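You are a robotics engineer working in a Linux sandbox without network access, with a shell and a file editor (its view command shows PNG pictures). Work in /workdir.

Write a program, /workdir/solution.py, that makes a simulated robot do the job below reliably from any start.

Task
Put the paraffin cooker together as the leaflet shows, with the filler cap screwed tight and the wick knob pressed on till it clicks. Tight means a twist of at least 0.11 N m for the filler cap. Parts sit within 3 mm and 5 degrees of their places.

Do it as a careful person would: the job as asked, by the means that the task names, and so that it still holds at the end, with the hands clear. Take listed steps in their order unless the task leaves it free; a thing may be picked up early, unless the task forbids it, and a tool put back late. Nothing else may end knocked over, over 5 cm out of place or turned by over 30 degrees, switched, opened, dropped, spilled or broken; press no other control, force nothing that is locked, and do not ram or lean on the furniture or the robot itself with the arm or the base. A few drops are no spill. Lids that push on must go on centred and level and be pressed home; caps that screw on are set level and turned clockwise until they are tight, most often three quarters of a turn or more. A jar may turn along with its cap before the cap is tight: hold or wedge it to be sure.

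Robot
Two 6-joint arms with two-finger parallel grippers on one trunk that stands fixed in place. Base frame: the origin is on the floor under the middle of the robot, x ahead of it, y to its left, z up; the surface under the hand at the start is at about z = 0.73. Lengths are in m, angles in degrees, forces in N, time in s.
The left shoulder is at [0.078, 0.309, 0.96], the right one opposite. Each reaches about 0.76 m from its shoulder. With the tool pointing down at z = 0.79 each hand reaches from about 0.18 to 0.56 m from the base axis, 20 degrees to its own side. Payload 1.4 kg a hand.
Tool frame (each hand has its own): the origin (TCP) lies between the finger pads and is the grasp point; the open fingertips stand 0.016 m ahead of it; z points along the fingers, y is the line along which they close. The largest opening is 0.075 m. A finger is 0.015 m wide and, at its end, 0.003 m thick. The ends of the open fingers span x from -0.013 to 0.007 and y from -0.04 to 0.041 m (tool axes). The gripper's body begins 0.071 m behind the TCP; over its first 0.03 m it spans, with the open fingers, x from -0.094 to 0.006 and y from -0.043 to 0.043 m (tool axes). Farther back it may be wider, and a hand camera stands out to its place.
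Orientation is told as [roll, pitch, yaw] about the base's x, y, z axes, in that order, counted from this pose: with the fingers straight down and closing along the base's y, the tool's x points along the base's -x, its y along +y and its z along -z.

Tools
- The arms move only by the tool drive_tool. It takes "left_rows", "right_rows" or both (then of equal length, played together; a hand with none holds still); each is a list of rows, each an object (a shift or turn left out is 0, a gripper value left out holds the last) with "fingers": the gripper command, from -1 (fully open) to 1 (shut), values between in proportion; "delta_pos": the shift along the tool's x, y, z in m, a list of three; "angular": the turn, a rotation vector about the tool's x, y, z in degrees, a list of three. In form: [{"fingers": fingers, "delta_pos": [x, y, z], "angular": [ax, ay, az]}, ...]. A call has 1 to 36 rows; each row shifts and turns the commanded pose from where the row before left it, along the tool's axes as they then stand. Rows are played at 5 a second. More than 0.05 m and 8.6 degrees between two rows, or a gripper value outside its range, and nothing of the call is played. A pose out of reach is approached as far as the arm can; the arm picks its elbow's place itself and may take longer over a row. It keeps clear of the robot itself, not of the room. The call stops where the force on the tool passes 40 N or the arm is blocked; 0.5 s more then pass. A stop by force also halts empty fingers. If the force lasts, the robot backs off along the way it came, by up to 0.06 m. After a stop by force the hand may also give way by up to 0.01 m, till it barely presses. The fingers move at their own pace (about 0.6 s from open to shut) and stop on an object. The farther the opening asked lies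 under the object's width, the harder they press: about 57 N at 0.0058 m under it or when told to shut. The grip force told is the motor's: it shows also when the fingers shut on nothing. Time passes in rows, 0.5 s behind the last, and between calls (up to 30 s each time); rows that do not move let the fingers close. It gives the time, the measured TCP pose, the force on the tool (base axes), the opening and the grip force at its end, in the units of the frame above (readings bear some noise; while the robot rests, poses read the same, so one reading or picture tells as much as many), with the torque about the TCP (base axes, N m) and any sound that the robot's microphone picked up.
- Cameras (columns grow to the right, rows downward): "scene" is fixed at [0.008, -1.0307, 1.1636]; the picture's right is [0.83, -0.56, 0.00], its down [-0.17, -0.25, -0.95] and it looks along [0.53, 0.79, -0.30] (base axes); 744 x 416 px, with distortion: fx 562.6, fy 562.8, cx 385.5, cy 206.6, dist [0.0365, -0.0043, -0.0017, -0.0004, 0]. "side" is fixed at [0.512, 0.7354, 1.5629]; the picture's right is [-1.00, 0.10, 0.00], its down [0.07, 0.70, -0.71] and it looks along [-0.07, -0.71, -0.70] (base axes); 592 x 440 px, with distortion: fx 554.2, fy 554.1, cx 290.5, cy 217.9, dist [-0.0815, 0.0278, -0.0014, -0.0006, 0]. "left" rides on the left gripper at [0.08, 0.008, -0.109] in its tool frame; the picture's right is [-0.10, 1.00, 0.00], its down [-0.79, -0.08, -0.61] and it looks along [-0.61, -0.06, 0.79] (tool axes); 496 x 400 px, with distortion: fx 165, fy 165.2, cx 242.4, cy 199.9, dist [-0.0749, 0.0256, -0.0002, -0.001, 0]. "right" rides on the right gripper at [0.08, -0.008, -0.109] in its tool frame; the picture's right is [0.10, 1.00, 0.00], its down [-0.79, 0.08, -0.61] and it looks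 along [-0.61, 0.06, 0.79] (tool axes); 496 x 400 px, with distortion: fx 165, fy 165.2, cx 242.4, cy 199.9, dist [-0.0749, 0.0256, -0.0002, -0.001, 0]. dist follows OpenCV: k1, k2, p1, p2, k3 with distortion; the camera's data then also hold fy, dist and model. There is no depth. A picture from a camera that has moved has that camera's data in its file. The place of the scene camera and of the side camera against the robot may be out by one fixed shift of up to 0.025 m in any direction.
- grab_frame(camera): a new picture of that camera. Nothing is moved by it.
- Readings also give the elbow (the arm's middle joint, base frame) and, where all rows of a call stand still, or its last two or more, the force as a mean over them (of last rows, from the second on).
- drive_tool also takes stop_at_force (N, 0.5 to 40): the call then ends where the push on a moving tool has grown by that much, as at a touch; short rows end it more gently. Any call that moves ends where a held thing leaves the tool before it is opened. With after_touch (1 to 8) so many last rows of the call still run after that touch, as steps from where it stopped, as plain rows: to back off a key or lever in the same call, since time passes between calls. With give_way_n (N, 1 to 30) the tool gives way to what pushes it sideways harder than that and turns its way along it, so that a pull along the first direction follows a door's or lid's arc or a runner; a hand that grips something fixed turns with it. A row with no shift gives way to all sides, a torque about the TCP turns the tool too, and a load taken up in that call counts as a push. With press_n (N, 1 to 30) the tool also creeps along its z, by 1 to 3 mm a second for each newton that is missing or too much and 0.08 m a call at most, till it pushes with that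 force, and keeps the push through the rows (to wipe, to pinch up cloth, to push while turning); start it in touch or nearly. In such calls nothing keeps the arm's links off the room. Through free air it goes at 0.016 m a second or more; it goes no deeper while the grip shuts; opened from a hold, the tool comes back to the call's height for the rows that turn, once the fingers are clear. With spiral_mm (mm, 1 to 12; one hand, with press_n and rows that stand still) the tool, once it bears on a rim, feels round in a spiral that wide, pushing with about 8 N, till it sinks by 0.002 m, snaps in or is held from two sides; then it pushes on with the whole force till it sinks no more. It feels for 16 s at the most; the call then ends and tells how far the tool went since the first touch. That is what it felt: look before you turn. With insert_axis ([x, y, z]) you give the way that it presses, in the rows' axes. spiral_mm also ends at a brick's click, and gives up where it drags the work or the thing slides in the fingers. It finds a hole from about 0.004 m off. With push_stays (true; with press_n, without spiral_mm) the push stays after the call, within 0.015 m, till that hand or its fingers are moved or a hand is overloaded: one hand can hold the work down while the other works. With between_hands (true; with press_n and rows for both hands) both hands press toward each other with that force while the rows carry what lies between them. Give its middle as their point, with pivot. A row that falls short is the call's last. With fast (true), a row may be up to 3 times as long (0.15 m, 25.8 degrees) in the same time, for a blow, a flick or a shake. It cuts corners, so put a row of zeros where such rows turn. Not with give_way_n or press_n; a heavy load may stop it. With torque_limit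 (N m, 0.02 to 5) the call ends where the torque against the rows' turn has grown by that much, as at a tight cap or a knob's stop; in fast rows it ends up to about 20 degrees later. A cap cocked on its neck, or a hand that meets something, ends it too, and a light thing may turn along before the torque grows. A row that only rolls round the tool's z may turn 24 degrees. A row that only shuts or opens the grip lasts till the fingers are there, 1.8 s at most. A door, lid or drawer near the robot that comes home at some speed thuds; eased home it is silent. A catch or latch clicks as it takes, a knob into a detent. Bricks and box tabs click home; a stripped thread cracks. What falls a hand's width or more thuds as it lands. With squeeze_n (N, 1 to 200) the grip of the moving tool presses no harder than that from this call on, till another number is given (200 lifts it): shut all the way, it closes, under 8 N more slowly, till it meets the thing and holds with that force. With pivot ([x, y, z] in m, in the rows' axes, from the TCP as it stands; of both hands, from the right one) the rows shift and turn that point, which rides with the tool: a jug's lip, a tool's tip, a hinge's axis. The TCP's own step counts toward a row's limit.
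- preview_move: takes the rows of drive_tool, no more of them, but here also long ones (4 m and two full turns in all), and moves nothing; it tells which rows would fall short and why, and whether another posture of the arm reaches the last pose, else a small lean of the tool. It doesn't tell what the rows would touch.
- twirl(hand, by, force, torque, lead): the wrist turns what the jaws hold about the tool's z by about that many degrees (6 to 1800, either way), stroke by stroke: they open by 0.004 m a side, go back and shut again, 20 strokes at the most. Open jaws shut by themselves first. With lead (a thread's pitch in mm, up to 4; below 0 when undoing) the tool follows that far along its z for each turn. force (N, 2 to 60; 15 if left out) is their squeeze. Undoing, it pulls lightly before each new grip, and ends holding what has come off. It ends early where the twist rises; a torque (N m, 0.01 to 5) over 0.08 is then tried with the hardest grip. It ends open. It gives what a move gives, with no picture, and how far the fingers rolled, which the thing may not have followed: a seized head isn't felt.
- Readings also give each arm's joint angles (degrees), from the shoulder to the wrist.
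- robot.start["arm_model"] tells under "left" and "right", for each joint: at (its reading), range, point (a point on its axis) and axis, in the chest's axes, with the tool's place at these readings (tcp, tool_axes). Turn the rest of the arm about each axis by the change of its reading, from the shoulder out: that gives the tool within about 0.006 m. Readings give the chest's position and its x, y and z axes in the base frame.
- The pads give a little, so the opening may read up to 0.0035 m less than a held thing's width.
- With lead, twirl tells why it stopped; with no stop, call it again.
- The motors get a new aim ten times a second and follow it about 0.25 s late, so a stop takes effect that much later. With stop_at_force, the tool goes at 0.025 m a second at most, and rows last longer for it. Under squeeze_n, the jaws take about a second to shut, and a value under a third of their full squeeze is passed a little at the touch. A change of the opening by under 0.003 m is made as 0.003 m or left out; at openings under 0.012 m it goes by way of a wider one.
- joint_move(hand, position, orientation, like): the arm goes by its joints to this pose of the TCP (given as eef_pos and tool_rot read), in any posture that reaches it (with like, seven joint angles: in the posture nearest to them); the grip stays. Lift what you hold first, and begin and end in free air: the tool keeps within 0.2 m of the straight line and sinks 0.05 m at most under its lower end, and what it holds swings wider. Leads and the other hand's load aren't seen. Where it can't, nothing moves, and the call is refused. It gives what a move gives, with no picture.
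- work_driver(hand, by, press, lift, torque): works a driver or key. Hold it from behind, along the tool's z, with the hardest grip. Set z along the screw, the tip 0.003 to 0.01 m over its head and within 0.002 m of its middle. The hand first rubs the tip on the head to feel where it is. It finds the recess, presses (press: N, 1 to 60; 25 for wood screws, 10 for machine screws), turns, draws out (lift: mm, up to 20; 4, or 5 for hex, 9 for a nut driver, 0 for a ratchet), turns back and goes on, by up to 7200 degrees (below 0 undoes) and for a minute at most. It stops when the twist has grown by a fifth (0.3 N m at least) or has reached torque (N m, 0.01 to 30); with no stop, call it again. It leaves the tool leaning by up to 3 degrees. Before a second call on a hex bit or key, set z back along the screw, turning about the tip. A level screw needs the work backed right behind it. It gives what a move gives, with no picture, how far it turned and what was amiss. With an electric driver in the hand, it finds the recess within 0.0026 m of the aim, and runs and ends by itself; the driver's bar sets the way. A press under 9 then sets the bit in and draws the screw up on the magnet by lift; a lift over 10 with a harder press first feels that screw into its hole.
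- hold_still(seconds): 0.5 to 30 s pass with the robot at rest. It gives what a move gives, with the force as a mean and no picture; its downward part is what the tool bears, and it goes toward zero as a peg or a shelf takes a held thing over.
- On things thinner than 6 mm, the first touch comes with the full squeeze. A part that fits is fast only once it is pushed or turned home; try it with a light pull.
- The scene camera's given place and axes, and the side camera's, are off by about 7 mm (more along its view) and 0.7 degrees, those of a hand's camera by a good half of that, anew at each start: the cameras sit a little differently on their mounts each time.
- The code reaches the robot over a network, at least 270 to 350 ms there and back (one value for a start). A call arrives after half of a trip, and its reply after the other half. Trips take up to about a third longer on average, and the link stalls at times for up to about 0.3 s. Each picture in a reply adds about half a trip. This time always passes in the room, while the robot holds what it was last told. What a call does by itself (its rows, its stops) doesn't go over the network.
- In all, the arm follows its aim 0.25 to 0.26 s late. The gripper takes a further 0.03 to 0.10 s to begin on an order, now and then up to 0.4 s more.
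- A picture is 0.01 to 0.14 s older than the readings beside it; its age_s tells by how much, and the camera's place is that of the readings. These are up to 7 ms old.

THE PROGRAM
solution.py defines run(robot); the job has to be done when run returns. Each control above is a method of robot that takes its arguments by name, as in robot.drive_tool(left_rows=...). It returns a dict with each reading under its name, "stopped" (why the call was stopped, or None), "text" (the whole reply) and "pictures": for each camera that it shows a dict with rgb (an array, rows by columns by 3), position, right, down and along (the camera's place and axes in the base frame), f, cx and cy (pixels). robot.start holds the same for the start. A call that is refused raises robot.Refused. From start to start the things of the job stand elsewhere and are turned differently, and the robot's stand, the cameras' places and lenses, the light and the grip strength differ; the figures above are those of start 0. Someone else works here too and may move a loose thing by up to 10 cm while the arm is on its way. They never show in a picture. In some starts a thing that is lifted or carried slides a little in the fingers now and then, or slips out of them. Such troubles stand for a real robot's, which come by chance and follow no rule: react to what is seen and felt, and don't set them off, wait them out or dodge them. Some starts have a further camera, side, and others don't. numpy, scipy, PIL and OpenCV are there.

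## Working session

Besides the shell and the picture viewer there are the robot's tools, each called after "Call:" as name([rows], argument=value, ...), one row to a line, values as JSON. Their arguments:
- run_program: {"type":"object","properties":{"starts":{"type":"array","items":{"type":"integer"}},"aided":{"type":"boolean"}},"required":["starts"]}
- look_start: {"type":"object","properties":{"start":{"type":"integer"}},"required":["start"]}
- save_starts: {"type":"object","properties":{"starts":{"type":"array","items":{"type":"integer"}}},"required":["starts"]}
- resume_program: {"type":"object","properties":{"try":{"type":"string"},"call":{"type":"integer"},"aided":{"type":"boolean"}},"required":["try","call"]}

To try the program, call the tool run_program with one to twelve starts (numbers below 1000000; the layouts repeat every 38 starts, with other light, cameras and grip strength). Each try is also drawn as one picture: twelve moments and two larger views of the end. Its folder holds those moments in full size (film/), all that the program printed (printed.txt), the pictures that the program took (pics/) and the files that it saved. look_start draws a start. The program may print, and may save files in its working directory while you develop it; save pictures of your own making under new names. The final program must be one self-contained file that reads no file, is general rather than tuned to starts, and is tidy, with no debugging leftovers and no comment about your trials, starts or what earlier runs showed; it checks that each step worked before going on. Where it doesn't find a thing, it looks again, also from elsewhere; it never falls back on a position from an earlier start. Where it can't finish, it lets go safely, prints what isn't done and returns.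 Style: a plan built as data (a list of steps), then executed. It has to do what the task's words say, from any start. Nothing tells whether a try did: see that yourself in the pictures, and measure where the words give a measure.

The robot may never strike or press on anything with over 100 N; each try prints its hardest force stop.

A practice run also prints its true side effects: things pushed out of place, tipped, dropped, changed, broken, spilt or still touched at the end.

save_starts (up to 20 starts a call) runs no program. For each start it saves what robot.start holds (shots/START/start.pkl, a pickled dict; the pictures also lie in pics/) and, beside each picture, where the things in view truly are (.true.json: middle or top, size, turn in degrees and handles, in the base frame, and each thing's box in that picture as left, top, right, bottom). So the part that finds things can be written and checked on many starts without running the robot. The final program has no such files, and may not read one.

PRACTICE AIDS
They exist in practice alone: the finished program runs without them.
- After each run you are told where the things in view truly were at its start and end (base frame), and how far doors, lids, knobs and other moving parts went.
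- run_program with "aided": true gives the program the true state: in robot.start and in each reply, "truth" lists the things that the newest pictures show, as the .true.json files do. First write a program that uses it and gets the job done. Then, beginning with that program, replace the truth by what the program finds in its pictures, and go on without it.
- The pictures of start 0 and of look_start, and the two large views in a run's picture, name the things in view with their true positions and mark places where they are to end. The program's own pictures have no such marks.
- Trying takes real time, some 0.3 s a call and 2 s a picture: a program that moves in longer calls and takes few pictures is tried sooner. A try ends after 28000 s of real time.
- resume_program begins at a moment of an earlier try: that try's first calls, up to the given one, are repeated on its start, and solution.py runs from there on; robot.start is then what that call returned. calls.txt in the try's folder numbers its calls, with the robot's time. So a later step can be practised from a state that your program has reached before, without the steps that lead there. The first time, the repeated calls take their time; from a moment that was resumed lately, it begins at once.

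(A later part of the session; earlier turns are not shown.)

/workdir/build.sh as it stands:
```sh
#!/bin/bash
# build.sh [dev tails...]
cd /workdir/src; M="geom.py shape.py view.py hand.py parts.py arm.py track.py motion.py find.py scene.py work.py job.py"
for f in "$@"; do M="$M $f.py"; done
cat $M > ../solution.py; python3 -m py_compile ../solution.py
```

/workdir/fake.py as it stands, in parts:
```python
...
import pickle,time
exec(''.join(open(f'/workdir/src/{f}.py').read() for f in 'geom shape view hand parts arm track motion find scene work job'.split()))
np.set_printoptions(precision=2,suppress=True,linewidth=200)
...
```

```bash
cd /workdir; export OMP_NUM_THREADS=1; sed 's#/workdir/src/#/workdir/src_018a/#' fake.py > v/fake_old.py; (python3 v/fake_old.py 4 5 10 14 > v/o1.txt &); python3 v/fake_old.py 15 17 22 34 6; sleep 3; cat v/o1.txt; cat t53.py
```

```text
15 l35/3.2 r42/2.8 --      [r48 42:100] r35/5.3 r28/1.7 r28/2.0 r35/3.2 r28/3.3 r62/4.6 l54/3.7 l54/3.6 l48/2.6 r48/3.7 r28/2.9 4
17 l28/2.5 l20/2.7 --      [r62 10:130] l35/5.5 r28/1.7 r28/2.0 r35/3.3 r28/3.4 l48/3.1 l42/2.7 l42/2.7 l35/2.1 l35/3.5 r28/2.9 7
22 l42/3.3 l20/2.5 --      [r62 0:120] r35/5.4 l28/1.7 r35/2.3 r35/3.3 r35/3.6 l42/2.5 l35/2.6 l35/2.6 l35/2.1 l28/3.3 r35/3.0 6
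34 l0/2.7  --      l10/2.5 [l62 0:100] r28/5.3 l35/1.8 r0/3.1  r20/2.8 r10/3.2 l28/1.9 l20/2.1 l20/2.2 l28/1.8 l20/3.1 r20/2.4 7
 6 l20/2.2 l10/2.9 l10/4.2 [r62 10:130] r48/8.0 r0/1.7  r10/2.4 r20/2.7 r20/3.0 l35/2.9 l28/2.5 l28/2.3 l28/1.8 l28/3.1 r20/2.3 8
 4 r20/2.4 r35/4.3 r20/2.4 [r48 20:120] --      r10/1.8 r10/1.6 r20/2.8 r10/3.1 r42/2.8 r42/2.9 l42/2.8 l35/2.1 r28/3.1 r20/2.4 6
 5 r20/2.7 --      r35/2.9 [r48 35:100] r35/5.3 r20/1.6 r28/2.0 r28/3.0 r20/3.5 r62/4.1 l54/3.4 l54/3.4 l42/2.4 r42/3.6 r28/2.8 5
10 l28/2.6 --      r28/2.6 [r48 20:130] r35/5.3 r20/1.9 r28/2.1 r28/3.0 r20/3.3 l54/3.7 l42/3.0 l42/2.8 l35/2.2 l42/3.6 r35/2.8 6
14 l28/2.5 --      l28/2.9 [r48 20:130] l35/5.8 r42/2.2 r35/2.0 r54/4.1 r28/3.2 l54/3.9 l48/2.9 l48/3.0 l48/2.5 l42/3.6 r28/2.9 5
"""replays inspections: t53.py run name..."""
exec(open('rebuild.py').read())
import re
run=sys.argv[1];S=shots_of(run);cnt=collections.Counter()
for l in open(f'runs/{run}/out.txt'):
    m=re.match(r'\[(\d+)\]  inspect (.*?) (True|False) .*\[(.*?)\] t(\d+) h(-?\d+) true \[(.*?)\] t(\d+)',l)
    if not m or not any(k in m[2] for k in sys.argv[2:]): continue
    cnt[m[2]]+=1
    if cnt[m[2]]>13: continue
    n=int(m[1]);ns=[k for k in S if k<=n][-3:];job,hand,T=rebuild(S,ns[-1]);family(job);p=T[m[2]]
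    at=np.array(m[4].split(),float)*MM;job.tracker.put(p,None,on_table(*at[:2]),ON_TABLE);p.fell=True
    shots=[shot_of(job,S[k]) for k in ns];job.survey=lambda v:[];job.close_views=lambda p:[];w=job.weigh;o=[]
    def weigh(part,A,clues,before):
        r=w(part,A,clues,before);o.append(f'{r[0]:.2f}/{tilt_of(p.world)/DEG:.0f}'+''.join(f'({a:.2f},{b:.1f})'.replace('0.','.') for a,b in (c.rim_seen(p.kind,p.world) for c in clues) if b>.05));return r
    job.weigh=weigh;job.inspect(p,shots);print(n,m[2][-4:],'T'+m[8],'->',round(tilt_of(p.world)/DEG),*o)
```

```bash
cd /workdir; export OMP_NUM_THREADS=1; (python3 t53.py 018_start43 knob cap spreader > v/o1.txt 2>&1; python3 t53.py 018_start65 knob cap spreader > v/o2.txt 2>&1) & timeout 500 python3 t53.py 018_start48 knob cap spreader > v/o3.txt 2>&1; wait; cat v/o1.txt v/o2.txt v/o3.txt | awk '{print $1,$2,$3,$4,$5}' | column -c 200
```

```text
bash: column: command not found
```

```bash
cd /workdir; cat v/o1.txt v/o2.txt v/o3.txt | awk '{printf "%s %s %s>%s | ", $1,$2,$3,$5} END {print ""}'
```

```text
170 knob T0>0 | 199 knob T88>89 | 227 knob T0>0 | 255 knob T88>91 | 285 knob T180>180 | 1243 knob T180>180 | 1385 cap T180>180 | 1403 cap T180>179 | 1421 cap T180>180 | 1439 cap T180>180 | 1473 cap T180>180 | 1507 cap T180>180 | 1525 cap T180>180 | 1559 cap T180>180 | 1593 cap T180>180 | 1611 cap T180>180 | 1640 cap T90>90 | 1669 cap T90>90 | 1697 cap T90>90 | 2110 ader T0>1 | 2155 ader T0>1 | 117 knob T0>0 | 186 cap T180>180 | 1491 ader T143>142 | 1519 ader T143>141 | 1547 ader T0>1 | 221 knob T180>180 | 1170 knob T180>180 | 1306 cap T0>90 | 1548 ader T0>141 | 1577 ader T0>142 | 1605 ader T0>143 | 1632 ader T0>0 | 1659 ader T0>1 | 1686 ader T0>1 | 1714 ader T0>0 | 1742 ader T0>0 | 1768 ader T0>0 | 1794 ader T0>0 | 1822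 ader T0>0 | 1849 ader T0>0 | 1875 ader T0>1 | 
```

```bash
cd /workdir; ./build.sh devlog
```

```text
(no output)
```

Call:
run_program(starts=[199,201,202,203,206,208,209,211,216,219,223,225], aided=true)

```text
start 199: the program ran to its end; ended at 1046 s after 573 calls; force stops 0; side effects: none; picture: runs/019_start199/film.png
truly, at the start (base frame, m): cooker tank middle [0.483, 0.001, 0.773], turned -90.0 degrees; wick carrier middle [0.336, -0.01, 0.749], turned 120.0 degrees; inner flame tube middle [0.389, -0.255, 0.772], turned 157.0 degrees; outer flame tube middle [0.381, -0.386, 0.772], turned 172.0 degrees; burner jacket middle [0.538, -0.377, 0.777], turned 86.0 degrees; flame spreader middle [0.313, -0.275, 0.744], turned -175.0 degrees; filler strainer middle [0.335, 0.339, 0.746], turned 8.0 degrees; cooker leg middle [0.459, 0.385, 0.798], turned -90.0 degrees; cooker leg middle [0.504, 0.385, 0.798], turned -90.0 degrees; cooker leg middle [0.549, 0.385, 0.798], turned -90.0 degrees; cooker leg middle [0.594, 0.385, 0.798], turned -90.0 degrees; cooker top middle [0.517, 0.234, 0.744], turned 101.0 degrees; pot stand middle [0.525, -0.21, 0.745], turned -89.0 degrees; filler cap middle [0.355, 0.23, 0.741], turned 28.0 degrees; wick knob middle [0.323, 0.093, 0.739], turned -96.0 degrees; blue mailer right front ear middle [0.324, 0.653, 0.731], turned to -0.0 degrees (shut 90.0, open 0.0)
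truly, at the end (base frame, m): cooker tank middle [0.484, 0.0, 0.773], turned -89.0 degrees; wick carrier middle [0.484, 0.001, 0.799], turned 121.0 degrees; inner flame tube middle [0.484, 0.001, 0.844], turned 173.0 degrees; outer flame tube middle [0.484, 0.0, 0.838], turned -142.0 degrees; burner jacket middle [0.484, 0.001, 0.843], turned 125.0 degrees; flame spreader middle [0.485, 0.001, 0.89], turned 156.0 degrees; filler strainer middle [0.482, 0.077, 0.802], turned -36.0 degrees; cooker leg middle [0.541, -0.055, 0.842], turned -133.0 degrees; cooker leg middle [0.539, 0.058, 0.842], turned -133.0 degrees; cooker leg middle [0.428, -0.058, 0.842], turned -133.0 degrees; cooker leg middle [0.426, 0.056, 0.842], turned -147.0 degrees; cooker top middle [0.484, 0.0, 0.907], turned 91.0 degrees; pot stand middle [0.486, 0.0, 0.923], turned -89.0 degrees; filler cap middle [0.482, 0.077, 0.81], turned -16.0 degrees; wick knob middle [0.407, -0.002, 0.81], turned -65.0 degrees; blue mailer right inner wall middle [0.407, 0.585, 0.731], turned to 0.0 degrees (shut 90.0, open 0.0)
truly, parts that move: blue mailer right front ear turns from 90 (shut) to 0 (open) degrees: -0 at the start, -0 to -0 on the way, -0 at the end; blue mailer right inner wall turns from 90 (shut) to 0 (open) degrees: 0 at the start, 0 to 0 on the way, 0 at the end

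start 201: the program ran to its end; ended at 1083 s after 610 calls; force stops 0; side effects: none; picture: runs/019_start201/film.png
truly, at the start (base frame, m): cooker tank middle [0.461, -0.14, 0.773], turned -88.0 degrees; wick carrier middle [0.289, 0.019, 0.749], turned -142.0 degrees; inner flame tube middle [0.297, -0.189, 0.772], turned 16.0 degrees; outer flame tube middle [0.259, -0.33, 0.772], turned -108.0 degrees; burner jacket middle [0.492, -0.56, 0.777], turned 162.0 degrees; flame spreader middle [0.302, -0.444, 0.744], turned 119.0 degrees; filler strainer middle [0.308, 0.11, 0.746], turned 98.0 degrees; cooker leg middle [0.41, 0.235, 0.798], turned -90.0 degrees; cooker leg middle [0.455, 0.235, 0.798], turned -90.0 degrees; cooker leg middle [0.5, 0.235, 0.798], turned -90.0 degrees; cooker leg middle [0.545, 0.235, 0.798], turned -90.0 degrees; cooker top middle [0.501, 0.098, 0.744], turned -90.0 degrees; pot stand middle [0.481, -0.365, 0.745], turned -92.0 degrees; filler cap middle [0.315, 0.189, 0.741], turned 24.0 degrees; wick knob middle [0.357, 0.095, 0.739], turned -72.0 degrees; blue mailer right inner wall middle [0.357, 0.435, 0.731], turned to 0.0 degrees (shut 90.0, open 0.0)
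truly, at the end (base frame, m): cooker tank middle [0.46, -0.14, 0.773], turned -84.0 degrees; wick carrier middle [0.46, -0.141, 0.799], turned 178.0 degrees; inner flame tube middle [0.46, -0.14, 0.844], turned -9.0 degrees; outer flame tube middle [0.461, -0.139, 0.838], turned -54.0 degrees; burner jacket middle [0.461, -0.14, 0.843], turned -147.0 degrees; flame spreader middle [0.46, -0.14, 0.89], turned -161.0 degrees; filler strainer middle [0.453, -0.063, 0.802], turned 89.0 degrees; cooker leg middle [0.522, -0.191, 0.842], turned -99.0 degrees; cooker leg middle [0.409, -0.202, 0.842], turned -129.0 degrees; cooker leg middle [0.511, -0.078, 0.842], turned -130.0 degrees; cooker leg middle [0.398, -0.089, 0.842], turned -130.0 degrees; cooker top middle [0.46, -0.14, 0.907], turned -84.0 degrees; pot stand middle [0.463, -0.139, 0.923], turned -85.0 degrees; filler cap middle [0.453, -0.063, 0.81], turned 14.0 degrees; wick knob middle [0.383, -0.147, 0.81], turned -111.0 degrees; blue mailer right front ear middle [0.274, 0.503, 0.731], turned to -0.0 degrees (shut 90.0, open 0.0)
truly, parts that move: blue mailer right inner wall turns from 90 (shut) to 0 (open) degrees: 0 at the start, 0 to 0 on the way, 0 at the end; blue mailer right front ear turns from 90 (shut) to 0 (open) degrees: -0 at the start, -0 to -0 on the way, -0 at the end
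put in outer flame tube: the outer flame tube is not where it was; trying again
put in cooker top: the cooker top slipped out of the fingers; trying again

start 202: the program ran to its end; ended at 1109 s after 640 calls; force stops 0; side effects: none; picture: runs/019_start202/film.png
truly, at the start (base frame, m): cooker tank middle [0.386, -0.146, 0.773], turned -87.0 degrees; wick carrier middle [0.226, 0.103, 0.749], turned 142.0 degrees; inner flame tube middle [0.284, 0.026, 0.772], turned 59.0 degrees; outer flame tube middle [0.255, -0.515, 0.772], turned -154.0 degrees; burner jacket middle [0.381, -0.566, 0.777], turned -137.0 degrees; flame spreader middle [0.295, -0.331, 0.744], turned -151.0 degrees; filler strainer middle [0.238, -0.213, 0.746], turned -130.0 degrees; cooker leg middle [0.36, 0.235, 0.798], turned -90.0 degrees; cooker leg middle [0.405, 0.235, 0.798], turned -90.0 degrees; cooker leg middle [0.45, 0.235, 0.798], turned -90.0 degrees; cooker leg middle [0.495, 0.235, 0.798], turned -90.0 degrees; cooker top middle [0.439, 0.084, 0.744], turned -89.0 degrees; pot stand middle [0.454, -0.37, 0.745], turned -95.0 degrees; filler cap middle [0.215, 0.178, 0.741], turned 152.0 degrees; wick knob middle [0.58, 0.229, 0.739], turned -77.0 degrees; candle pack middle [0.422, 0.348, 0.748], turned 0.0 degrees
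truly, at the end (base frame, m): cooker tank middle [0.392, -0.147, 0.773], turned -95.0 degrees; wick carrier middle [0.393, -0.146, 0.799], turned 70.0 degrees; inner flame tube middle [0.393, -0.146, 0.844], turned 24.0 degrees; outer flame tube middle [0.393, -0.146, 0.838], turned -50.0 degrees; burner jacket middle [0.393, -0.146, 0.843], turned -87.0 degrees; flame spreader middle [0.392, -0.146, 0.89], turned -97.0 degrees; filler strainer middle [0.398, -0.07, 0.802], turned 166.0 degrees; cooker leg middle [0.444, -0.208, 0.842], turned -110.0 degrees; cooker leg middle [0.331, -0.198, 0.842], turned -131.0 degrees; cooker leg middle [0.453, -0.095, 0.842], turned -140.0 degrees; cooker leg middle [0.341, -0.085, 0.842], turned -126.0 degrees; cooker top middle [0.393, -0.146, 0.907], turned -95.0 degrees; pot stand middle [0.39, -0.147, 0.923], turned -96.0 degrees; filler cap middle [0.399, -0.07, 0.81], turned 56.0 degrees; wick knob middle [0.316, -0.14, 0.81], turned -97.0 degrees; blue mailer right wall top middle [0.307, 0.466, 0.731], turned to 0.0 degrees (shut 90.0, open 0.0)
truly, parts that move: blue mailer right inner wall turns from 90 (shut) to 0 (open) degrees: 0 at the start, 0 to 0 on the way, 0 at the end; blue mailer right wall top turns from 90 (shut) to 0 (open) degrees: 0 at the start, 0 to 0 on the way, 0 at the end

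start 203: the program ran to its end; ended at 7774 s after 6027 calls; force stops 0; side effects: none; picture: runs/019_start203/film.png
truly, at the start (base frame, m): cooker tank middle [0.512, -0.139, 0.773], turned -87.0 degrees; wick carrier middle [0.355, -0.154, 0.749], turned -93.0 degrees; inner flame tube middle [0.381, -0.298, 0.772], turned 86.0 degrees; outer flame tube middle [0.387, -0.395, 0.772], turned -84.0 degrees; burner jacket middle [0.483, -0.534, 0.777], turned -88.0 degrees; flame spreader middle [0.373, -0.514, 0.744], turned 177.0 degrees; filler strainer middle [0.381, -0.062, 0.746], turned 1.0 degrees; cooker leg middle [0.51, 0.235, 0.798], turned -90.0 degrees; cooker leg middle [0.555, 0.235, 0.798], turned -90.0 degrees; cooker leg middle [0.6, 0.235, 0.798], turned -90.0 degrees; cooker leg middle [0.645, 0.235, 0.798], turned -90.0 degrees; cooker top middle [0.587, 0.083, 0.744], turned -90.0 degrees; pot stand middle [0.592, -0.367, 0.745], turned -90.0 degrees; filler cap middle [0.374, 0.243, 0.741], turned -4.0 degrees; wick knob middle [0.371, 0.141, 0.739], turned -174.0 degrees
truly, at the end (base frame, m): cooker tank middle [0.515, -0.139, 0.773], turned -85.0 degrees; wick carrier middle [0.516, -0.139, 0.799], turned -103.0 degrees; inner flame tube middle [0.516, -0.139, 0.844], turned 106.0 degrees; outer flame tube middle [0.516, -0.139, 0.838], turned -49.0 degrees; burner jacket middle [0.516, -0.139, 0.843], turned -36.0 degrees; flame spreader middle [0.516, -0.139, 0.89], turned -132.0 degrees; filler strainer middle [0.509, -0.062, 0.802], turned -9.0 degrees; cooker leg middle [0.574, -0.042, 0.736], turned -123.0 degrees; cooker leg middle [0.463, -0.2, 0.842], turned -93.0 degrees; cooker leg middle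 [0.576, -0.191, 0.842], turned -96.0 degrees; cooker leg middle [0.454, -0.087, 0.842], turned -130.0 degrees; cooker top middle [0.516, -0.139, 0.907], turned -85.0 degrees; pot stand middle [0.517, -0.137, 0.923], turned -85.0 degrees; filler cap middle [0.509, -0.063, 0.811], turned -37.0 degrees; wick knob middle [0.438, -0.146, 0.81], turned 122.0 degrees; blue mailer right front ear middle [0.374, 0.503, 0.731], turned to -0.0 degrees (shut 90.0, open 0.0)
truly, parts that move: blue mailer right front ear turns from 90 (shut) to 0 (open) degrees: -0 at the start, -0 to -0 on the way, -0 at the end; blue mailer right inner wall turns from 90 (shut) to 0 (open) degrees: 0 at the start, 0 to 0 on the way, 0 at the end
put in wick knob: the wick knob does not go into its place; trying again
put in leg 1: the leg 1 does not go into its place; trying again
put in leg 1: the leg 1 does not go into its place; trying again
put in leg 1: the leg 1 does not go into its place; trying again
put in leg 1: the leg 1 does not go into its place; trying again
put in leg 1: the leg 1 does not go into its place; trying again
put in leg 2: the leg 2 does not go into its place; trying again
put in leg 2: the leg 2 does not go into its place; trying again
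put in leg 2: the leg 2 does not go into its place; trying again
put in leg 2: the leg 2 does not go into its place; trying again
put in leg 2: the leg 2 does not go into its place; trying again
put in cooker top: the cooker top slipped out of the fingers; trying again

start 206: the program ran to its end; ended at 1148 s after 673 calls; force stops 0; side effects: none; picture: runs/019_start206/film.png
truly, at the start (base frame, m): cooker tank middle [0.542, -0.148, 0.773], turned -95.0 degrees; wick carrier middle [0.378, -0.106, 0.749], turned 14.0 degrees; inner flame tube middle [0.38, -0.189, 0.772], turned -133.0 degrees; outer flame tube middle [0.367, -0.372, 0.772], turned 47.0 degrees; burner jacket middle [0.518, -0.556, 0.777], turned 94.0 degrees; flame spreader middle [0.382, -0.483, 0.744], turned 168.0 degrees; filler strainer middle [0.473, 0.289, 0.746], turned 68.0 degrees; cooker leg middle [0.51, 0.235, 0.798], turned -90.0 degrees; cooker leg middle [0.555, 0.235, 0.798], turned -90.0 degrees; cooker leg middle [0.6, 0.235, 0.798], turned -90.0 degrees; cooker leg middle [0.645, 0.235, 0.798], turned -90.0 degrees; cooker top middle [0.542, 0.084, 0.744], turned -95.0 degrees; pot stand middle [0.53, -0.383, 0.745], turned -87.0 degrees; filler cap middle [0.376, -0.027, 0.741], turned 126.0 degrees; wick knob middle [0.434, 0.228, 0.739], turned 116.0 degrees; blue mailer right front ear middle [0.374, 0.503, 0.731], turned to -0.0 degrees (shut 90.0, open 0.0)
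truly, at the end (base frame, m): cooker tank middle [0.555, -0.147, 0.773], turned -98.0 degrees; wick carrier middle [0.556, -0.148, 0.799], turned -39.0 degrees; inner flame tube middle [0.556, -0.148, 0.844], turned -126.0 degrees; outer flame tube middle [0.557, -0.147, 0.838], turned 84.0 degrees; burner jacket middle [0.557, -0.147, 0.843], turned 147.0 degrees; flame spreader middle [0.556, -0.147, 0.89], turned -141.0 degrees; filler strainer middle [0.566, -0.072, 0.802], turned 16.0 degrees; cooker leg middle [0.603, -0.211, 0.842], turned -99.0 degrees; cooker leg middle [0.619, -0.099, 0.842], turned -129.0 degrees; cooker leg middle [0.491, -0.196, 0.842], turned -130.0 degrees; cooker leg middle [0.507, -0.084, 0.842], turned -144.0 degrees; cooker top middle [0.556, -0.148, 0.907], turned -98.0 degrees; pot stand middle [0.558, -0.147, 0.923], turned -98.0 degrees; filler cap middle [0.566, -0.071, 0.81], turned 133.0 degrees; wick knob middle [0.479, -0.137, 0.81], turned 65.0 degrees; blue mailer right front ear middle [0.374, 0.503, 0.731], turned to -0.0 degrees (shut 90.0, open 0.0)
truly, parts that move: blue mailer right front ear turns from 90 (shut) to 0 (open) degrees: -0 at the start, -0 to -0 on the way, -0 at the end; blue mailer right inner wall turns from 90 (shut) to 0 (open) degrees: 0 at the start, 0 to 0 on the way, 0 at the end

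start 208: the program ran to its end; ended at 1021 s after 542 calls; force stops 0; side effects: none; picture: runs/019_start208/film.png
truly, at the start (base frame, m): cooker tank middle [0.41, -0.206, 0.773], turned -90.0 degrees; wick carrier middle [0.27, 0.212, 0.749], turned 148.0 degrees; inner flame tube middle [0.268, -0.297, 0.772], turned 0.0 degrees; outer flame tube middle [0.299, -0.45, 0.772], turned 160.0 degrees; burner jacket middle [0.418, -0.62, 0.777], turned -116.0 degrees; flame spreader middle [0.29, -0.586, 0.744], turned -18.0 degrees; filler strainer middle [0.566, 0.241, 0.746], turned 178.0 degrees; cooker leg middle [0.41, 0.185, 0.798], turned -90.0 degrees; cooker leg middle [0.455, 0.185, 0.798], turned -90.0 degrees; cooker leg middle [0.5, 0.185, 0.798], turned -90.0 degrees; cooker leg middle [0.545, 0.185, 0.798], turned -90.0 degrees; cooker top middle [0.555, 0.032, 0.744], turned -93.0 degrees; pot stand middle [0.462, -0.423, 0.745], turned -89.0 degrees; filler cap middle [0.622, 0.23, 0.741], turned -125.0 degrees; wick knob middle [0.274, 0.035, 0.739], turned 90.0 degrees; blue mailer right inner wall middle [0.357, 0.385, 0.731], turned to 0.0 degrees (shut 90.0, open 0.0)
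truly, at the end (base frame, m): cooker tank middle [0.412, -0.207, 0.773], turned -91.0 degrees; wick carrier middle [0.412, -0.207, 0.799], turned 88.0 degrees; inner flame tube middle [0.412, -0.206, 0.844], turned -32.0 degrees; outer flame tube middle [0.412, -0.206, 0.838], turned -141.0 degrees; burner jacket middle [0.412, -0.207, 0.843], turned -58.0 degrees; flame spreader middle [0.412, -0.207, 0.89], turned 55.0 degrees; filler strainer middle [0.414, -0.13, 0.802], turned 177.0 degrees; cooker leg middle [0.467, -0.265, 0.842], turned -92.0 degrees; cooker leg middle [0.354, -0.262, 0.842], turned -93.0 degrees; cooker leg middle [0.47, -0.151, 0.842], turned -123.0 degrees; cooker leg middle [0.357, -0.148, 0.842], turned -123.0 degrees; cooker top middle [0.412, -0.206, 0.907], turned -91.0 degrees; pot stand middle [0.412, -0.207, 0.923], turned -91.0 degrees; filler cap middle [0.414, -0.13, 0.81], turned -171.0 degrees; wick knob middle [0.335, -0.205, 0.81], turned 28.0 degrees; blue mailer right front ear middle [0.274, 0.453, 0.731], turned to -0.0 degrees (shut 90.0, open 0.0)
truly, parts that move: blue mailer right inner wall turns from 90 (shut) to 0 (open) degrees: 0 at the start, 0 to 0 on the way, 0 at the end; blue mailer right front ear turns from 90 (shut) to 0 (open) degrees: -0 at the start, -0 to -0 on the way, -0 at the end

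start 209: the program ran to its end; ended at 1170 s after 697 calls; force stops 0; side effects: none; picture: runs/019_start209/film.png
truly, at the start (base frame, m): cooker tank middle [0.484, -0.147, 0.773], turned -87.0 degrees; wick carrier middle [0.335, 0.198, 0.749], turned -54.0 degrees; inner flame tube middle [0.32, -0.515, 0.772], turned -126.0 degrees; outer flame tube middle [0.314, -0.388, 0.772], turned -142.0 degrees; burner jacket middle [0.444, -0.567, 0.777], turned -66.0 degrees; flame spreader middle [0.403, -0.407, 0.744], turned 10.0 degrees; filler strainer middle [0.324, 0.117, 0.746], turned -22.0 degrees; cooker leg middle [0.46, 0.235, 0.798], turned -90.0 degrees; cooker leg middle [0.505, 0.235, 0.798], turned -90.0 degrees; cooker leg middle [0.55, 0.235, 0.798], turned -90.0 degrees; cooker leg middle [0.595, 0.235, 0.798], turned -90.0 degrees; cooker top middle [0.529, 0.087, 0.744], turned -94.0 degrees; pot stand middle [0.553, -0.377, 0.745], turned -86.0 degrees; filler cap middle [0.367, 0.267, 0.741], turned -86.0 degrees; wick knob middle [0.315, 0.335, 0.739], turned 36.0 degrees; blue mailer right front ear middle [0.324, 0.503, 0.731], turned to -0.0 degrees (shut 90.0, open 0.0)
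truly, at the end (base frame, m): cooker tank middle [0.485, -0.149, 0.773], turned -86.0 degrees; wick carrier middle [0.486, -0.149, 0.799], turned -95.0 degrees; inner flame tube middle [0.485, -0.149, 0.844], turned -61.0 degrees; outer flame tube middle [0.485, -0.148, 0.838], turned -79.0 degrees; burner jacket middle [0.486, -0.149, 0.843], turned -17.0 degrees; flame spreader middle [0.485, -0.148, 0.89], turned 44.0 degrees; filler strainer middle [0.48, -0.073, 0.802], turned -48.0 degrees; cooker leg middle [0.545, -0.202, 0.842], turned -87.0 degrees; cooker leg middle [0.269, -0.526, 0.736], turned -119.0 degrees; cooker leg middle [0.55, 0.235, 0.798], turned -90.0 degrees; cooker leg middle [0.595, 0.235, 0.798], turned -90.0 degrees; cooker top middle [0.529, 0.087, 0.744], turned -94.0 degrees; pot stand middle [0.56, -0.377, 0.745], turned -84.0 degrees; filler cap middle [0.48, -0.072, 0.811], turned -106.0 degrees; wick knob middle [0.408, -0.154, 0.81], turned -50.0 degrees; blue mailer right front ear middle [0.324, 0.503, 0.731], turned to -0.0 degrees (shut 90.0, open 0.0)
truly, parts that move: blue mailer right front ear turns from 90 (shut) to 0 (open) degrees: -0 at the start, -0 to -0 on the way, -0 at the end; blue mailer right inner wall turns from 90 (shut) to 0 (open) degrees: 0 at the start, 0 to 0 on the way, 0 at the end
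put in leg 2: the leg 2 does not go into its place; trying again
put in leg 2: the leg 2 is not seen in its place; trying again
put in leg 2: the fingers missed the leg 2; trying again
put in leg 2: the fingers missed the leg 2; trying again
put in leg 2: the leg 2 is out of reach; trying again
put in leg 2: the leg 2 is out of reach; trying again
put in leg 2: the leg 2 is out of reach; trying again
Stopped: the leg 2 is out of reach. Not done: put in leg 2, put in leg 3, put in leg 4, put in cooker top, put in pot stand

start 211: the program ran to its end; ended at 1246 s after 732 calls; force stops 0; side effects: none; picture: runs/019_start211/film.png
truly, at the start (base frame, m): cooker tank middle [0.543, -0.106, 0.773], turned -90.0 degrees; wick carrier middle [0.381, -0.242, 0.749], turned -13.0 degrees; inner flame tube middle [0.403, -0.416, 0.772], turned 54.0 degrees; outer flame tube middle [0.376, -0.101, 0.772], turned 103.0 degrees; burner jacket middle [0.567, -0.51, 0.777], turned 60.0 degrees; flame spreader middle [0.395, -0.327, 0.744], turned -23.0 degrees; filler strainer middle [0.339, 0.369, 0.746], turned -141.0 degrees; cooker leg middle [0.509, 0.285, 0.798], turned -90.0 degrees; cooker leg middle [0.554, 0.285, 0.798], turned -90.0 degrees; cooker leg middle [0.599, 0.285, 0.798], turned -90.0 degrees; cooker leg middle [0.644, 0.285, 0.798], turned -90.0 degrees; cooker top middle [0.555, 0.113, 0.744], turned -92.0 degrees; pot stand middle [0.543, -0.325, 0.745], turned -95.0 degrees; filler cap middle [0.4, 0.118, 0.741], turned 27.0 degrees; wick knob middle [0.357, 0.046, 0.739], turned -101.0 degrees; blue mailer right front ear middle [0.374, 0.553, 0.731], turned to -0.0 degrees (shut 90.0, open 0.0)
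truly, at the end (base frame, m): cooker tank middle [0.546, -0.109, 0.773], turned -91.0 degrees; wick carrier middle [0.546, -0.109, 0.799], turned 3.0 degrees; inner flame tube middle [0.546, -0.108, 0.844], turned 69.0 degrees; outer flame tube middle [0.546, -0.109, 0.838], turned 102.0 degrees; burner jacket middle [0.546, -0.108, 0.843], turned 105.0 degrees; flame spreader middle [0.546, -0.108, 0.89], turned 6.0 degrees; filler strainer middle [0.547, -0.032, 0.802], turned 142.0 degrees; cooker leg middle [0.601, -0.166, 0.842], turned -103.0 degrees; cooker leg middle [0.603, -0.053, 0.842], turned -136.0 degrees; cooker leg middle [0.488, -0.165, 0.842], turned -136.0 degrees; cooker leg middle [0.49, -0.051, 0.842], turned -137.0 degrees; cooker top middle [0.546, -0.109, 0.907], turned -91.0 degrees; pot stand middle [0.548, -0.109, 0.923], turned -91.0 degrees; filler cap middle [0.547, -0.032, 0.81], turned 22.0 degrees; wick knob middle [0.469, -0.108, 0.81], turned -132.0 degrees; blue mailer right front ear middle [0.374, 0.553, 0.731], turned to -0.0 degrees (shut 90.0, open 0.0)
truly, parts that move: blue mailer right front ear turns from 90 (shut) to 0 (open) degrees: -0 at the start, -0 to -0 on the way, -0 at the end; blue mailer right inner wall turns from 90 (shut) to 0 (open) degrees: 0 at the start, 0 to 0 on the way, 0 at the end
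put in inner flame tube: the inner flame tube does not go into its place; trying again
put in cooker top: the top's sockets are not to be seen; trying again

start 216: the program ran to its end; ended at 1238 s after 699 calls; force stops 0; side effects: none; picture: runs/019_start216/film.png
truly, at the start (base frame, m): cooker tank middle [0.47, -0.2, 0.773], turned -90.0 degrees; wick carrier middle [0.304, -0.405, 0.749], turned -65.0 degrees; inner flame tube middle [0.61, -0.242, 0.772], turned -68.0 degrees; outer flame tube middle [0.4, -0.431, 0.772], turned -66.0 degrees; burner jacket middle [0.349, -0.576, 0.777], turned -149.0 degrees; flame spreader middle [0.312, -0.25, 0.744], turned -34.0 degrees; filler strainer middle [0.301, 0.259, 0.746], turned -22.0 degrees; cooker leg middle [0.46, 0.185, 0.798], turned -90.0 degrees; cooker leg middle [0.505, 0.185, 0.798], turned -90.0 degrees; cooker leg middle [0.55, 0.185, 0.798], turned -90.0 degrees; cooker leg middle [0.595, 0.185, 0.798], turned -90.0 degrees; cooker top middle [0.496, 0.029, 0.744], turned -96.0 degrees; pot stand middle [0.563, -0.454, 0.745], turned -90.0 degrees; filler cap middle [0.338, 0.031, 0.741], turned 143.0 degrees; wick knob middle [0.652, 0.235, 0.739], turned 9.0 degrees; blue mailer right front ear middle [0.324, 0.453, 0.731], turned to -0.0 degrees (shut 90.0, open 0.0)
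truly, at the end (base frame, m): cooker tank middle [0.471, -0.198, 0.773], turned -86.0 degrees; wick carrier middle [0.472, -0.198, 0.799], turned 15.0 degrees; inner flame tube middle [0.472, -0.198, 0.844], turned -63.0 degrees; outer flame tube middle [0.472, -0.198, 0.838], turned -31.0 degrees; burner jacket middle [0.472, -0.197, 0.843], turned -84.0 degrees; flame spreader middle [0.472, -0.198, 0.89], turned -44.0 degrees; filler strainer middle [0.465, -0.122, 0.802], turned -61.0 degrees; cooker leg middle [0.532, -0.25, 0.842], turned -161.0 degrees; cooker leg middle [0.419, -0.259, 0.842], turned -161.0 degrees; cooker leg middle [0.523, -0.137, 0.842], turned -131.0 degrees; cooker leg middle [0.411, -0.146, 0.842], turned -120.0 degrees; cooker top middle [0.472, -0.198, 0.907], turned -86.0 degrees; pot stand middle [0.471, -0.199, 0.923], turned -86.0 degrees; filler cap middle [0.465, -0.121, 0.81], turned 163.0 degrees; wick knob middle [0.395, -0.204, 0.81], turned 43.0 degrees; blue mailer right front ear middle [0.324, 0.453, 0.731], turned to -0.0 degrees (shut 90.0, open 0.0)
truly, parts that move: blue mailer right front ear turns from 90 (shut) to 0 (open) degrees: -0 at the start, -0 to -0 on the way, -0 at the end; blue mailer right inner wall turns from 90 (shut) to 0 (open) degrees: 0 at the start, 0 to 0 on the way, 0 at the end
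put in cooker top: the top's sockets are not to be seen; trying again
put in cooker top: the cooker top slipped out of the fingers; trying again
put in pot stand: the pot stand is not where it was; trying again

start 219: the program ran to its end; ended at 1181 s after 703 calls; force stops 0; side effects: none; picture: runs/019_start219/film.png
truly, at the start (base frame, m): cooker tank middle [0.417, -0.103, 0.773], turned -90.0 degrees; wick carrier middle [0.31, 0.128, 0.749], turned 111.0 degrees; inner flame tube middle [0.3, -0.373, 0.772], turned 86.0 degrees; outer flame tube middle [0.335, -0.475, 0.772], turned 85.0 degrees; burner jacket middle [0.449, -0.526, 0.777], turned 66.0 degrees; flame spreader middle [0.303, -0.282, 0.744], turned -72.0 degrees; filler strainer middle [0.247, -0.198, 0.746], turned 8.0 degrees; cooker leg middle [0.409, 0.285, 0.798], turned -90.0 degrees; cooker leg middle [0.454, 0.285, 0.798], turned -90.0 degrees; cooker leg middle [0.499, 0.285, 0.798], turned -90.0 degrees; cooker leg middle [0.544, 0.285, 0.798], turned -90.0 degrees; cooker top middle [0.457, 0.141, 0.744], turned -91.0 degrees; pot stand middle [0.493, -0.328, 0.745], turned -93.0 degrees; filler cap middle [0.276, -0.123, 0.741], turned -42.0 degrees; wick knob middle [0.288, 0.038, 0.739], turned -70.0 degrees; blue mailer right inner wall middle [0.357, 0.485, 0.731], turned to 0.0 degrees (shut 90.0, open 0.0)
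truly, at the end (base frame, m): cooker tank middle [0.425, -0.104, 0.773], turned -96.0 degrees; wick carrier middle [0.425, -0.103, 0.799], turned 90.0 degrees; inner flame tube middle [0.425, -0.104, 0.844], turned 139.0 degrees; outer flame tube middle [0.425, -0.104, 0.838], turned 136.0 degrees; burner jacket middle [0.425, -0.104, 0.843], turned 120.0 degrees; flame spreader middle [0.425, -0.104, 0.89], turned -94.0 degrees; filler strainer middle [0.433, -0.027, 0.802], turned -29.0 degrees; cooker leg middle [0.475, -0.166, 0.842], turned -142.0 degrees; cooker leg middle [0.487, -0.054, 0.842], turned -127.0 degrees; cooker leg middle [0.362, -0.154, 0.842], turned -141.0 degrees; cooker leg middle [0.374, -0.042, 0.842], turned -141.0 degrees; cooker top middle [0.425, -0.104, 0.907], turned -96.0 degrees; pot stand middle [0.426, -0.104, 0.923], turned -96.0 degrees; filler cap middle [0.433, -0.027, 0.81], turned -49.0 degrees; wick knob middle [0.348, -0.096, 0.81], turned -136.0 degrees; blue mailer right front ear middle [0.274, 0.553, 0.731], turned to -0.0 degrees (shut 90.0, open 0.0)
truly, parts that move: blue mailer right inner wall turns from 90 (shut) to 0 (open) degrees: 0 at the start, 0 to 0 on the way, 0 at the end; blue mailer right front ear turns from 90 (shut) to 0 (open) degrees: -0 at the start, -0 to -0 on the way, -0 at the end
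put in cooker top: the cooker top does not go into its place; trying again

start 223: the program ran to its end; ended at 1006 s after 541 calls; force stops 0; side effects: none; picture: runs/019_start223/film.png
truly, at the start (base frame, m): cooker tank middle [0.422, -0.054, 0.773], turned -86.0 degrees; wick carrier middle [0.255, 0.026, 0.749], turned -54.0 degrees; inner flame tube middle [0.344, -0.226, 0.772], turned -116.0 degrees; outer flame tube middle [0.265, -0.26, 0.772], turned 16.0 degrees; burner jacket middle [0.423, -0.47, 0.777], turned -81.0 degrees; flame spreader middle [0.268, -0.379, 0.744], turned -128.0 degrees; filler strainer middle [0.463, 0.378, 0.746], turned -123.0 degrees; cooker leg middle [0.409, 0.335, 0.798], turned -90.0 degrees; cooker leg middle [0.454, 0.335, 0.798], turned -90.0 degrees; cooker leg middle [0.499, 0.335, 0.798], turned -90.0 degrees; cooker leg middle [0.544, 0.335, 0.798], turned -90.0 degrees; cooker top middle [0.488, 0.2, 0.744], turned -95.0 degrees; pot stand middle [0.492, -0.267, 0.745], turned -90.0 degrees; filler cap middle [0.64, 0.204, 0.741], turned -121.0 degrees; wick knob middle [0.345, 0.091, 0.739], turned -53.0 degrees; blue mailer right inner wall middle [0.357, 0.535, 0.731], turned to 0.0 degrees (shut 90.0, open 0.0)
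truly, at the end (base frame, m): cooker tank middle [0.424, -0.056, 0.773], turned -85.0 degrees; wick carrier middle [0.425, -0.056, 0.799], turned -94.0 degrees; inner flame tube middle [0.424, -0.056, 0.844], turned -97.0 degrees; outer flame tube middle [0.424, -0.056, 0.838], turned -9.0 degrees; burner jacket middle [0.424, -0.056, 0.843], turned -29.0 degrees; flame spreader middle [0.424, -0.055, 0.89], turned -3.0 degrees; filler strainer middle [0.417, 0.02, 0.802], turned 108.0 degrees; cooker leg middle [0.485, -0.107, 0.842], turned -129.0 degrees; cooker leg middle [0.373, -0.118, 0.842], turned -129.0 degrees; cooker leg middle [0.475, 0.006, 0.842], turned -129.0 degrees; cooker leg middle [0.362, -0.005, 0.842], turned -129.0 degrees; cooker top middle [0.424, -0.056, 0.907], turned -175.0 degrees; pot stand middle [0.426, -0.054, 0.923], turned -85.0 degrees; filler cap middle [0.417, 0.021, 0.81], turned -146.0 degrees; wick knob middle [0.347, -0.063, 0.81], turned -79.0 degrees; blue mailer right inner wall middle [0.357, 0.535, 0.731], turned to 0.0 degrees (shut 90.0, open 0.0)
truly, parts that move: blue mailer right inner wall turns from 90 (shut) to 0 (open) degrees: 0 at the start, 0 to 0 on the way, 0 at the end
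put in flame spreader: the flame spreader is not where it was; trying again

start 225: the program ran to its end; ended at 1061 s after 619 calls; force stops 0; side effects: none; picture: runs/019_start225/film.png
truly, at the start (base frame, m): cooker tank middle [0.458, -0.091, 0.773], turned -91.0 degrees; wick carrier middle [0.405, -0.24, 0.749], turned 90.0 degrees; inner flame tube middle [0.295, -0.159, 0.772], turned -69.0 degrees; outer flame tube middle [0.381, -0.377, 0.772], turned 30.0 degrees; burner jacket middle [0.548, -0.491, 0.777], turned -94.0 degrees; flame spreader middle [0.414, -0.476, 0.744], turned -130.0 degrees; filler strainer middle [0.299, 0.13, 0.746], turned -179.0 degrees; cooker leg middle [0.46, 0.285, 0.798], turned -90.0 degrees; cooker leg middle [0.505, 0.285, 0.798], turned -90.0 degrees; cooker leg middle [0.55, 0.285, 0.798], turned -90.0 degrees; cooker leg middle [0.595, 0.285, 0.798], turned -90.0 degrees; cooker top middle [0.527, 0.134, 0.744], turned -87.0 degrees; pot stand middle [0.542, -0.317, 0.745], turned -90.0 degrees; filler cap middle [0.295, 0.006, 0.741], turned 85.0 degrees; wick knob middle [0.354, 0.375, 0.739], turned 104.0 degrees; blue mailer right front ear middle [0.324, 0.553, 0.731], turned to -0.0 degrees (shut 90.0, open 0.0)
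truly, at the end (base frame, m): cooker tank middle [0.456, -0.088, 0.773], turned -85.0 degrees; wick carrier middle [0.456, -0.087, 0.799], turned 80.0 degrees; inner flame tube middle [0.456, -0.087, 0.844], turned -94.0 degrees; outer flame tube middle [0.458, -0.087, 0.838], turned 65.0 degrees; burner jacket middle [0.457, -0.087, 0.843], turned -41.0 degrees; flame spreader middle [0.457, -0.087, 0.89], turned -65.0 degrees; filler strainer middle [0.45, -0.01, 0.802], turned 152.0 degrees; cooker leg middle [0.517, -0.139, 0.842], turned -129.0 degrees; cooker leg middle [0.405, -0.149, 0.842], turned -130.0 degrees; cooker leg middle [0.508, -0.026, 0.842], turned -130.0 degrees; cooker leg middle [0.395, -0.036, 0.842], turned -130.0 degrees; cooker top middle [0.457, -0.088, 0.907], turned -85.0 degrees; pot stand middle [0.455, -0.086, 0.923], turned -84.0 degrees; filler cap middle [0.45, -0.011, 0.81], turned 106.0 degrees; wick knob middle [0.379, -0.094, 0.81], turned 93.0 degrees; blue mailer right front ear middle [0.324, 0.553, 0.731], turned to -0.0 degrees (shut 90.0, open 0.0)
truly, parts that move: blue mailer right front ear turns from 90 (shut) to 0 (open) degrees: -0 at the start, -0 to -0 on the way, -0 at the end; blue mailer right inner wall turns from 90 (shut) to 0 (open) degrees: 0 at the start, 0 to 0 on the way, 0 at the end
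put in burner jacket: the burner jacket is not where it was; trying again
```

```bash
cd /workdir; cat sec.sh; for s in 199 201 202 203 206 208 211 216 219 223 225; do echo "-- $s"; awk '/== put in pot stand/{f=1} f' runs/019_start$s/out.txt | grep -E "take |let_go|TRUE|rim|touch|PRINT" | cut -c1-170; done
```

```text
#!/bin/bash
# sec.sh run from to [width] : log lines with call numbers in a range, compressed
awk -v a=$2 -v b=$3 '{n=substr($1,2)+0} n>=a && n<=b' runs/$1/out.txt | sed 's/the force on the tool changed by as much as was asked.*/FORCE/; s/; the commanded pose is now the measured one//; s/  */ /g; s/\[ /[/g' | cut -c1-${4:-170}
-- 199
[541]  take pot stand right lean 35 yaw 0 cost 3.0
[567]  let_go [  2.7   0.9 178.1] tilt [-0.8 -0.3] yaw -0 lag [3.4 0.1 4.3] F [1.6 0.6 6.4] Mz -0.03 open 5.8
[572]  TRUE pot stand [ 2. -0.] 178 tilt 0 yaw 0.0 tank[0,3,0]/1
-- 201
[578]  take pot stand right lean 35 yaw 0 cost 2.6
[604]  let_go [  2.5   1.4 176.8] tilt [-0.7  0.1] yaw -0 lag [2.  1.6 4.3] F [1.  1.1 3.7] Mz 0.05 open 5.8
[609]  TRUE pot stand [3. 1.] 178 tilt 0 yaw -1.0 tank[1,-2,0]/-1
-- 202
[609]  take pot stand right lean 28 yaw 0 cost 2.5
[635]  let_go [  1.7   0.4 175.9] tilt [-0.7 -0.2] yaw -0 lag [2.2 0.8 3.3] F [0.6 0.6 7.9] Mz -0.05 open 5.7
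[639]  TRUE pot stand [-2. -0.] 178 tilt 0 yaw -1.0 tank[-1,0,0]/-1
-- 203
[5995]  take pot stand right lean 28 yaw 0 cost 2.9
[6021]  let_go [  3.3   0.3 177. ] tilt [-0.6 -0.1] yaw -0 lag [3.2 1.8 3.6] F [1.4 1.8 2.6] Mz -0.01 open 5.8
[6026]  TRUE pot stand [2. 2.] 177 tilt 0 yaw 0.0 tank[-2,-2,0]/1
-- 206
[641]  take pot stand right lean 35 yaw 0 cost 2.9
[667]  let_go [  1.9   0.4 178.9] tilt [-0.7 -0.1] yaw 0 lag [2.7 0.7 5.2] F [0.8 0.5 6. ] Mz -0.01 open 5.8
[672]  TRUE pot stand [3. 0.] 178 tilt 0 yaw 0.0 tank[1,-1,0]/0
-- 208
[511]  take pot stand right lean 28 yaw 0 cost 2.4
[537]  let_go [  1.1   0.5 176.7] tilt [-0.6 -0.3] yaw -0 lag [ 0.9 -0.1  4.2] F [1.3 0.6 7. ] Mz 0.00 open 5.8
[541]  TRUE pot stand [0. 0.] 178 tilt 0 yaw 0.0 tank[3,0,0]/-0
-- 211
[700]  take pot stand right lean 35 yaw 0 cost 2.9
[726]  let_go [  2.3  -0.3 177.7] tilt [-0.7 -0.2] yaw -0 lag [2.8 1.9 4.1] F [0.1 0.7 2.8] Mz 0.00 open 5.8
[731]  TRUE pot stand [2. 0.] 178 tilt 0 yaw 0.0 tank[0,1,0]/1
-- 216
[658]  take pot stand right lean 28 yaw 0 cost 2.8
[661] PRINT put in pot stand: the pot stand is not where it was; trying again
[668]  take pot stand right lean 20 yaw 0 cost 2.8
[693]  let_go [  2.7  -0.3 177.7] tilt [-0.8 -0.1] yaw 0 lag [ 2.5 -0.4  4. ] F [0.5 0.2 8. ] Mz 0.00 open 5.9
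[698]  TRUE pot stand [-0. -1.] 178 tilt 0 yaw 0.0 tank[0,0,0]/0
-- 219
[671]  take pot stand right lean 28 yaw 0 cost 2.6
[697]  let_go [  1.1   0.6 176.2] tilt [-0.2 -0.1] yaw 0 lag [1.2 1.5 3.4] F [ 1.3 -0.3  4.5] Mz 0.00 open 5.6
[702]  TRUE pot stand [1. 0.] 178 tilt 0 yaw 0.0 tank[0,-1,0]/-0
-- 223
[510]  take pot stand right lean 35 yaw 0 cost 2.7
[535]  let_go [  1.2   1.3 176.7] tilt [-0.3 -0.2] yaw -0 lag [0.9 0.8 3.9] F [-0.7 -0.6  2.4] Mz 0.02 open 5.7
[540]  TRUE pot stand [2. 2.] 178 tilt 0 yaw 0.0 tank[1,1,0]/0
-- 225
[586]  take pot stand right lean 28 yaw 0 cost 2.8
[613]  let_go [  2.1   1.2 177.5] tilt [-0.6  0. ] yaw 0 lag [2.7 0.9 3.9] F [-0.7  0.7  5.7] Mz 0.01 open 5.6
[618]  TRUE pot stand [-1.  2.] 178 tilt 0 yaw 1.0 tank[2,0,0]/0
```

```bash
cd /workdir; grep -n "== put in leg" runs/019_start203/out.txt runs/019_start209/out.txt | cut -c1-100; n=$(grep "== put in leg 1" runs/019_start203/out.txt | head -1 | sed 's/^\[\([0-9]*\)\].*/\1/'); ./sec.sh 019_start203 $n $((n+75)) 175 | head -60
```

```text
runs/019_start203/out.txt:187:[497] == put in leg 1 t 817 real 1336
runs/019_start203/out.txt:1130:[2904] == put in leg 2 t 3808 real 5288
runs/019_start203/out.txt:2251:[5753] == put in leg 3 t 7319 real 9553
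runs/019_start203/out.txt:2304:[5900] == put in leg 4 t 7531 real 9783
runs/019_start209/out.txt:123:[331] == put in leg 1 t 625 real 1003
runs/019_start209/out.txt:135:[362] == put in leg 2 t 677 real 1083
[497] seen [0.63, 0.11]
[497] look 497 right tank:176/0.65/0.8 tank~:175/0.65/0.6 sprea:80/0.11/0.9 sprea:79/0.63/2.3
[497] TRUE flame spreader [1. 1.] 147 tilt 0 yaw -47.0 tank[1,-1,0]/0
[497] == put in leg 1 t 817 real 1336
[497] take leg 1 right lean 70 yaw 45 cost 4.6
[500] look 500 right leg1:56/0.70/0.3 leg1~:56/0.70/0.3 top:21/0.73/0.5
[503] look 503 right leg1:56/0.73/0.9 leg1~:56/0.74/0.5 top:47/0.57/1.1
[507] taken [102.1 0.1 43.1] lag [-0.3 -0.3 -0.5] F [2.7 3.8 -2.1] Mz -0.05 open 10.6 leg1[-1,-1,36]
[507] set_down tank [56.5 -56.5 0. ]
[509] look 509 right tank:44/0.59/1.5 tank~:46/0.60/0.7 leg1:61/0.65/2.5 leg1~:60/0.67/0.7
[512] look 512 right tank:75/0.59/3.1 tank~:73/0.52/0.9
[519] touch [60.1 -54.2 72. ] tilt [-0.7 -0.7] yaw 1 lag [0.4 1.2 3.9] F [-1.9 -1.3 3.7] Mz 0.00 open 10.6
[519] rim [57. -57.5 74.6] tilt [-0.6 -0.5] yaw 1 lag [0.4 1.2 3.9] F [-1.9 -1.3 3.7] Mz 0.00 open 10.6
[522] look 522 right tank:48/0.59/2.4 tank~:49/0.59/0.6 leg1:58/0.62/1.8 leg1~:60/0.65/1.4
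[525] look 525 right tank:68/0.60/0.9 tank~:68/0.54/0.9
[530] touch [57.7 -56.4 76.9] tilt [-0.2 -0.2] yaw 0 lag [0.5 -0.4 3.6] F [-1.6 0. 1.5] Mz 0.01 open 10.6
[530] rim [59.8 -53.9 75.2] tilt [-0.3 -0.3] yaw 0 lag [0.5 -0.4 3.6] F [-1.6 0. 1.5] Mz 0.01 open 10.6
[532] look 532 right tank:35/0.62/1.5 tank~:40/0.54/0.9 leg1:60/0.67/1.8 leg1~:60/0.67/0.9
[534] look 534 right tank:65/0.60/1.3 tank~:68/0.52/0.6
[541] touch [59.3 -55.1 73.1] tilt [-0.7 -0.5] yaw 0 lag [1. 1.1 5.1] F [-1. -0.7 4. ] Mz -0.07 open 10.6
[541] rim [57.3 -57.4 74.8] tilt [-0.6 -0.4] yaw 0 lag [1. 1.1 5.1] F [-1. -0.7 4. ] Mz -0.07 open 10.6
[543] look 543 right tank:41/0.61/1.9 tank~:41/0.62/0.5 leg1:58/0.65/1.8 leg1~:60/0.67/0.8
[545] look 545 right tank:67/0.59/1.2 tank~:64/0.54/0.6
[551] touch [61.9 -55. 75.4] tilt [-0.9 0. ] yaw 0 lag [1.7 1.3 4.8] F [-1.7 -0.8 2. ] Mz 0.01 open 10.6
[551] rim [62.2 -54.3 75. ] tilt [-1. 0.] yaw 0 lag [1.7 1.3 4.8] F [-1.7 -0.8 2. ] Mz 0.01 open 10.6
[553] look 553 right tank:23/0.64/0.5 tank~:25/0.60/1.2 leg1:58/0.66/1.2 leg1~:58/0.67/0.6
[555] look 555 right tank:65/0.45/1.5 tank~:66/0.48/1.1
[561] touch [60.6 -57. 74.5] tilt [-0.7 -0.2] yaw 0 lag [2.1 1. 3.8] F [-2.1 0.4 2.1] Mz 0.00 open 10.6
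[561] rim [60. -57.5 74.9] tilt [-0.7 -0.1] yaw 0 lag [2.1 1. 3.8] F [-2.1 0.4 2.1] Mz 0.00 open 10.6
[563] look 563 right tank:22/0.65/0.8 tank~:23/0.57/1.2 leg1:58/0.67/0.7 leg1~:58/0.68/0.3
[565] look 565 right tank:59/0.55/1.6 tank~:57/0.57/0.6
[571] touch [58.1 -55. 74.8] tilt [-0.9 -0.2] yaw 0 lag [0.8 1.2 4. ] F [0.2 -0.2 2.7] Mz 0.05 open 10.6
[571] rim [57.8 -55.2 75. ] tilt [-0.8 -0.2] yaw 0 lag [0.8 1.2 4. ] F [0.2 -0.2 2.7] Mz 0.05 open 10.6
```

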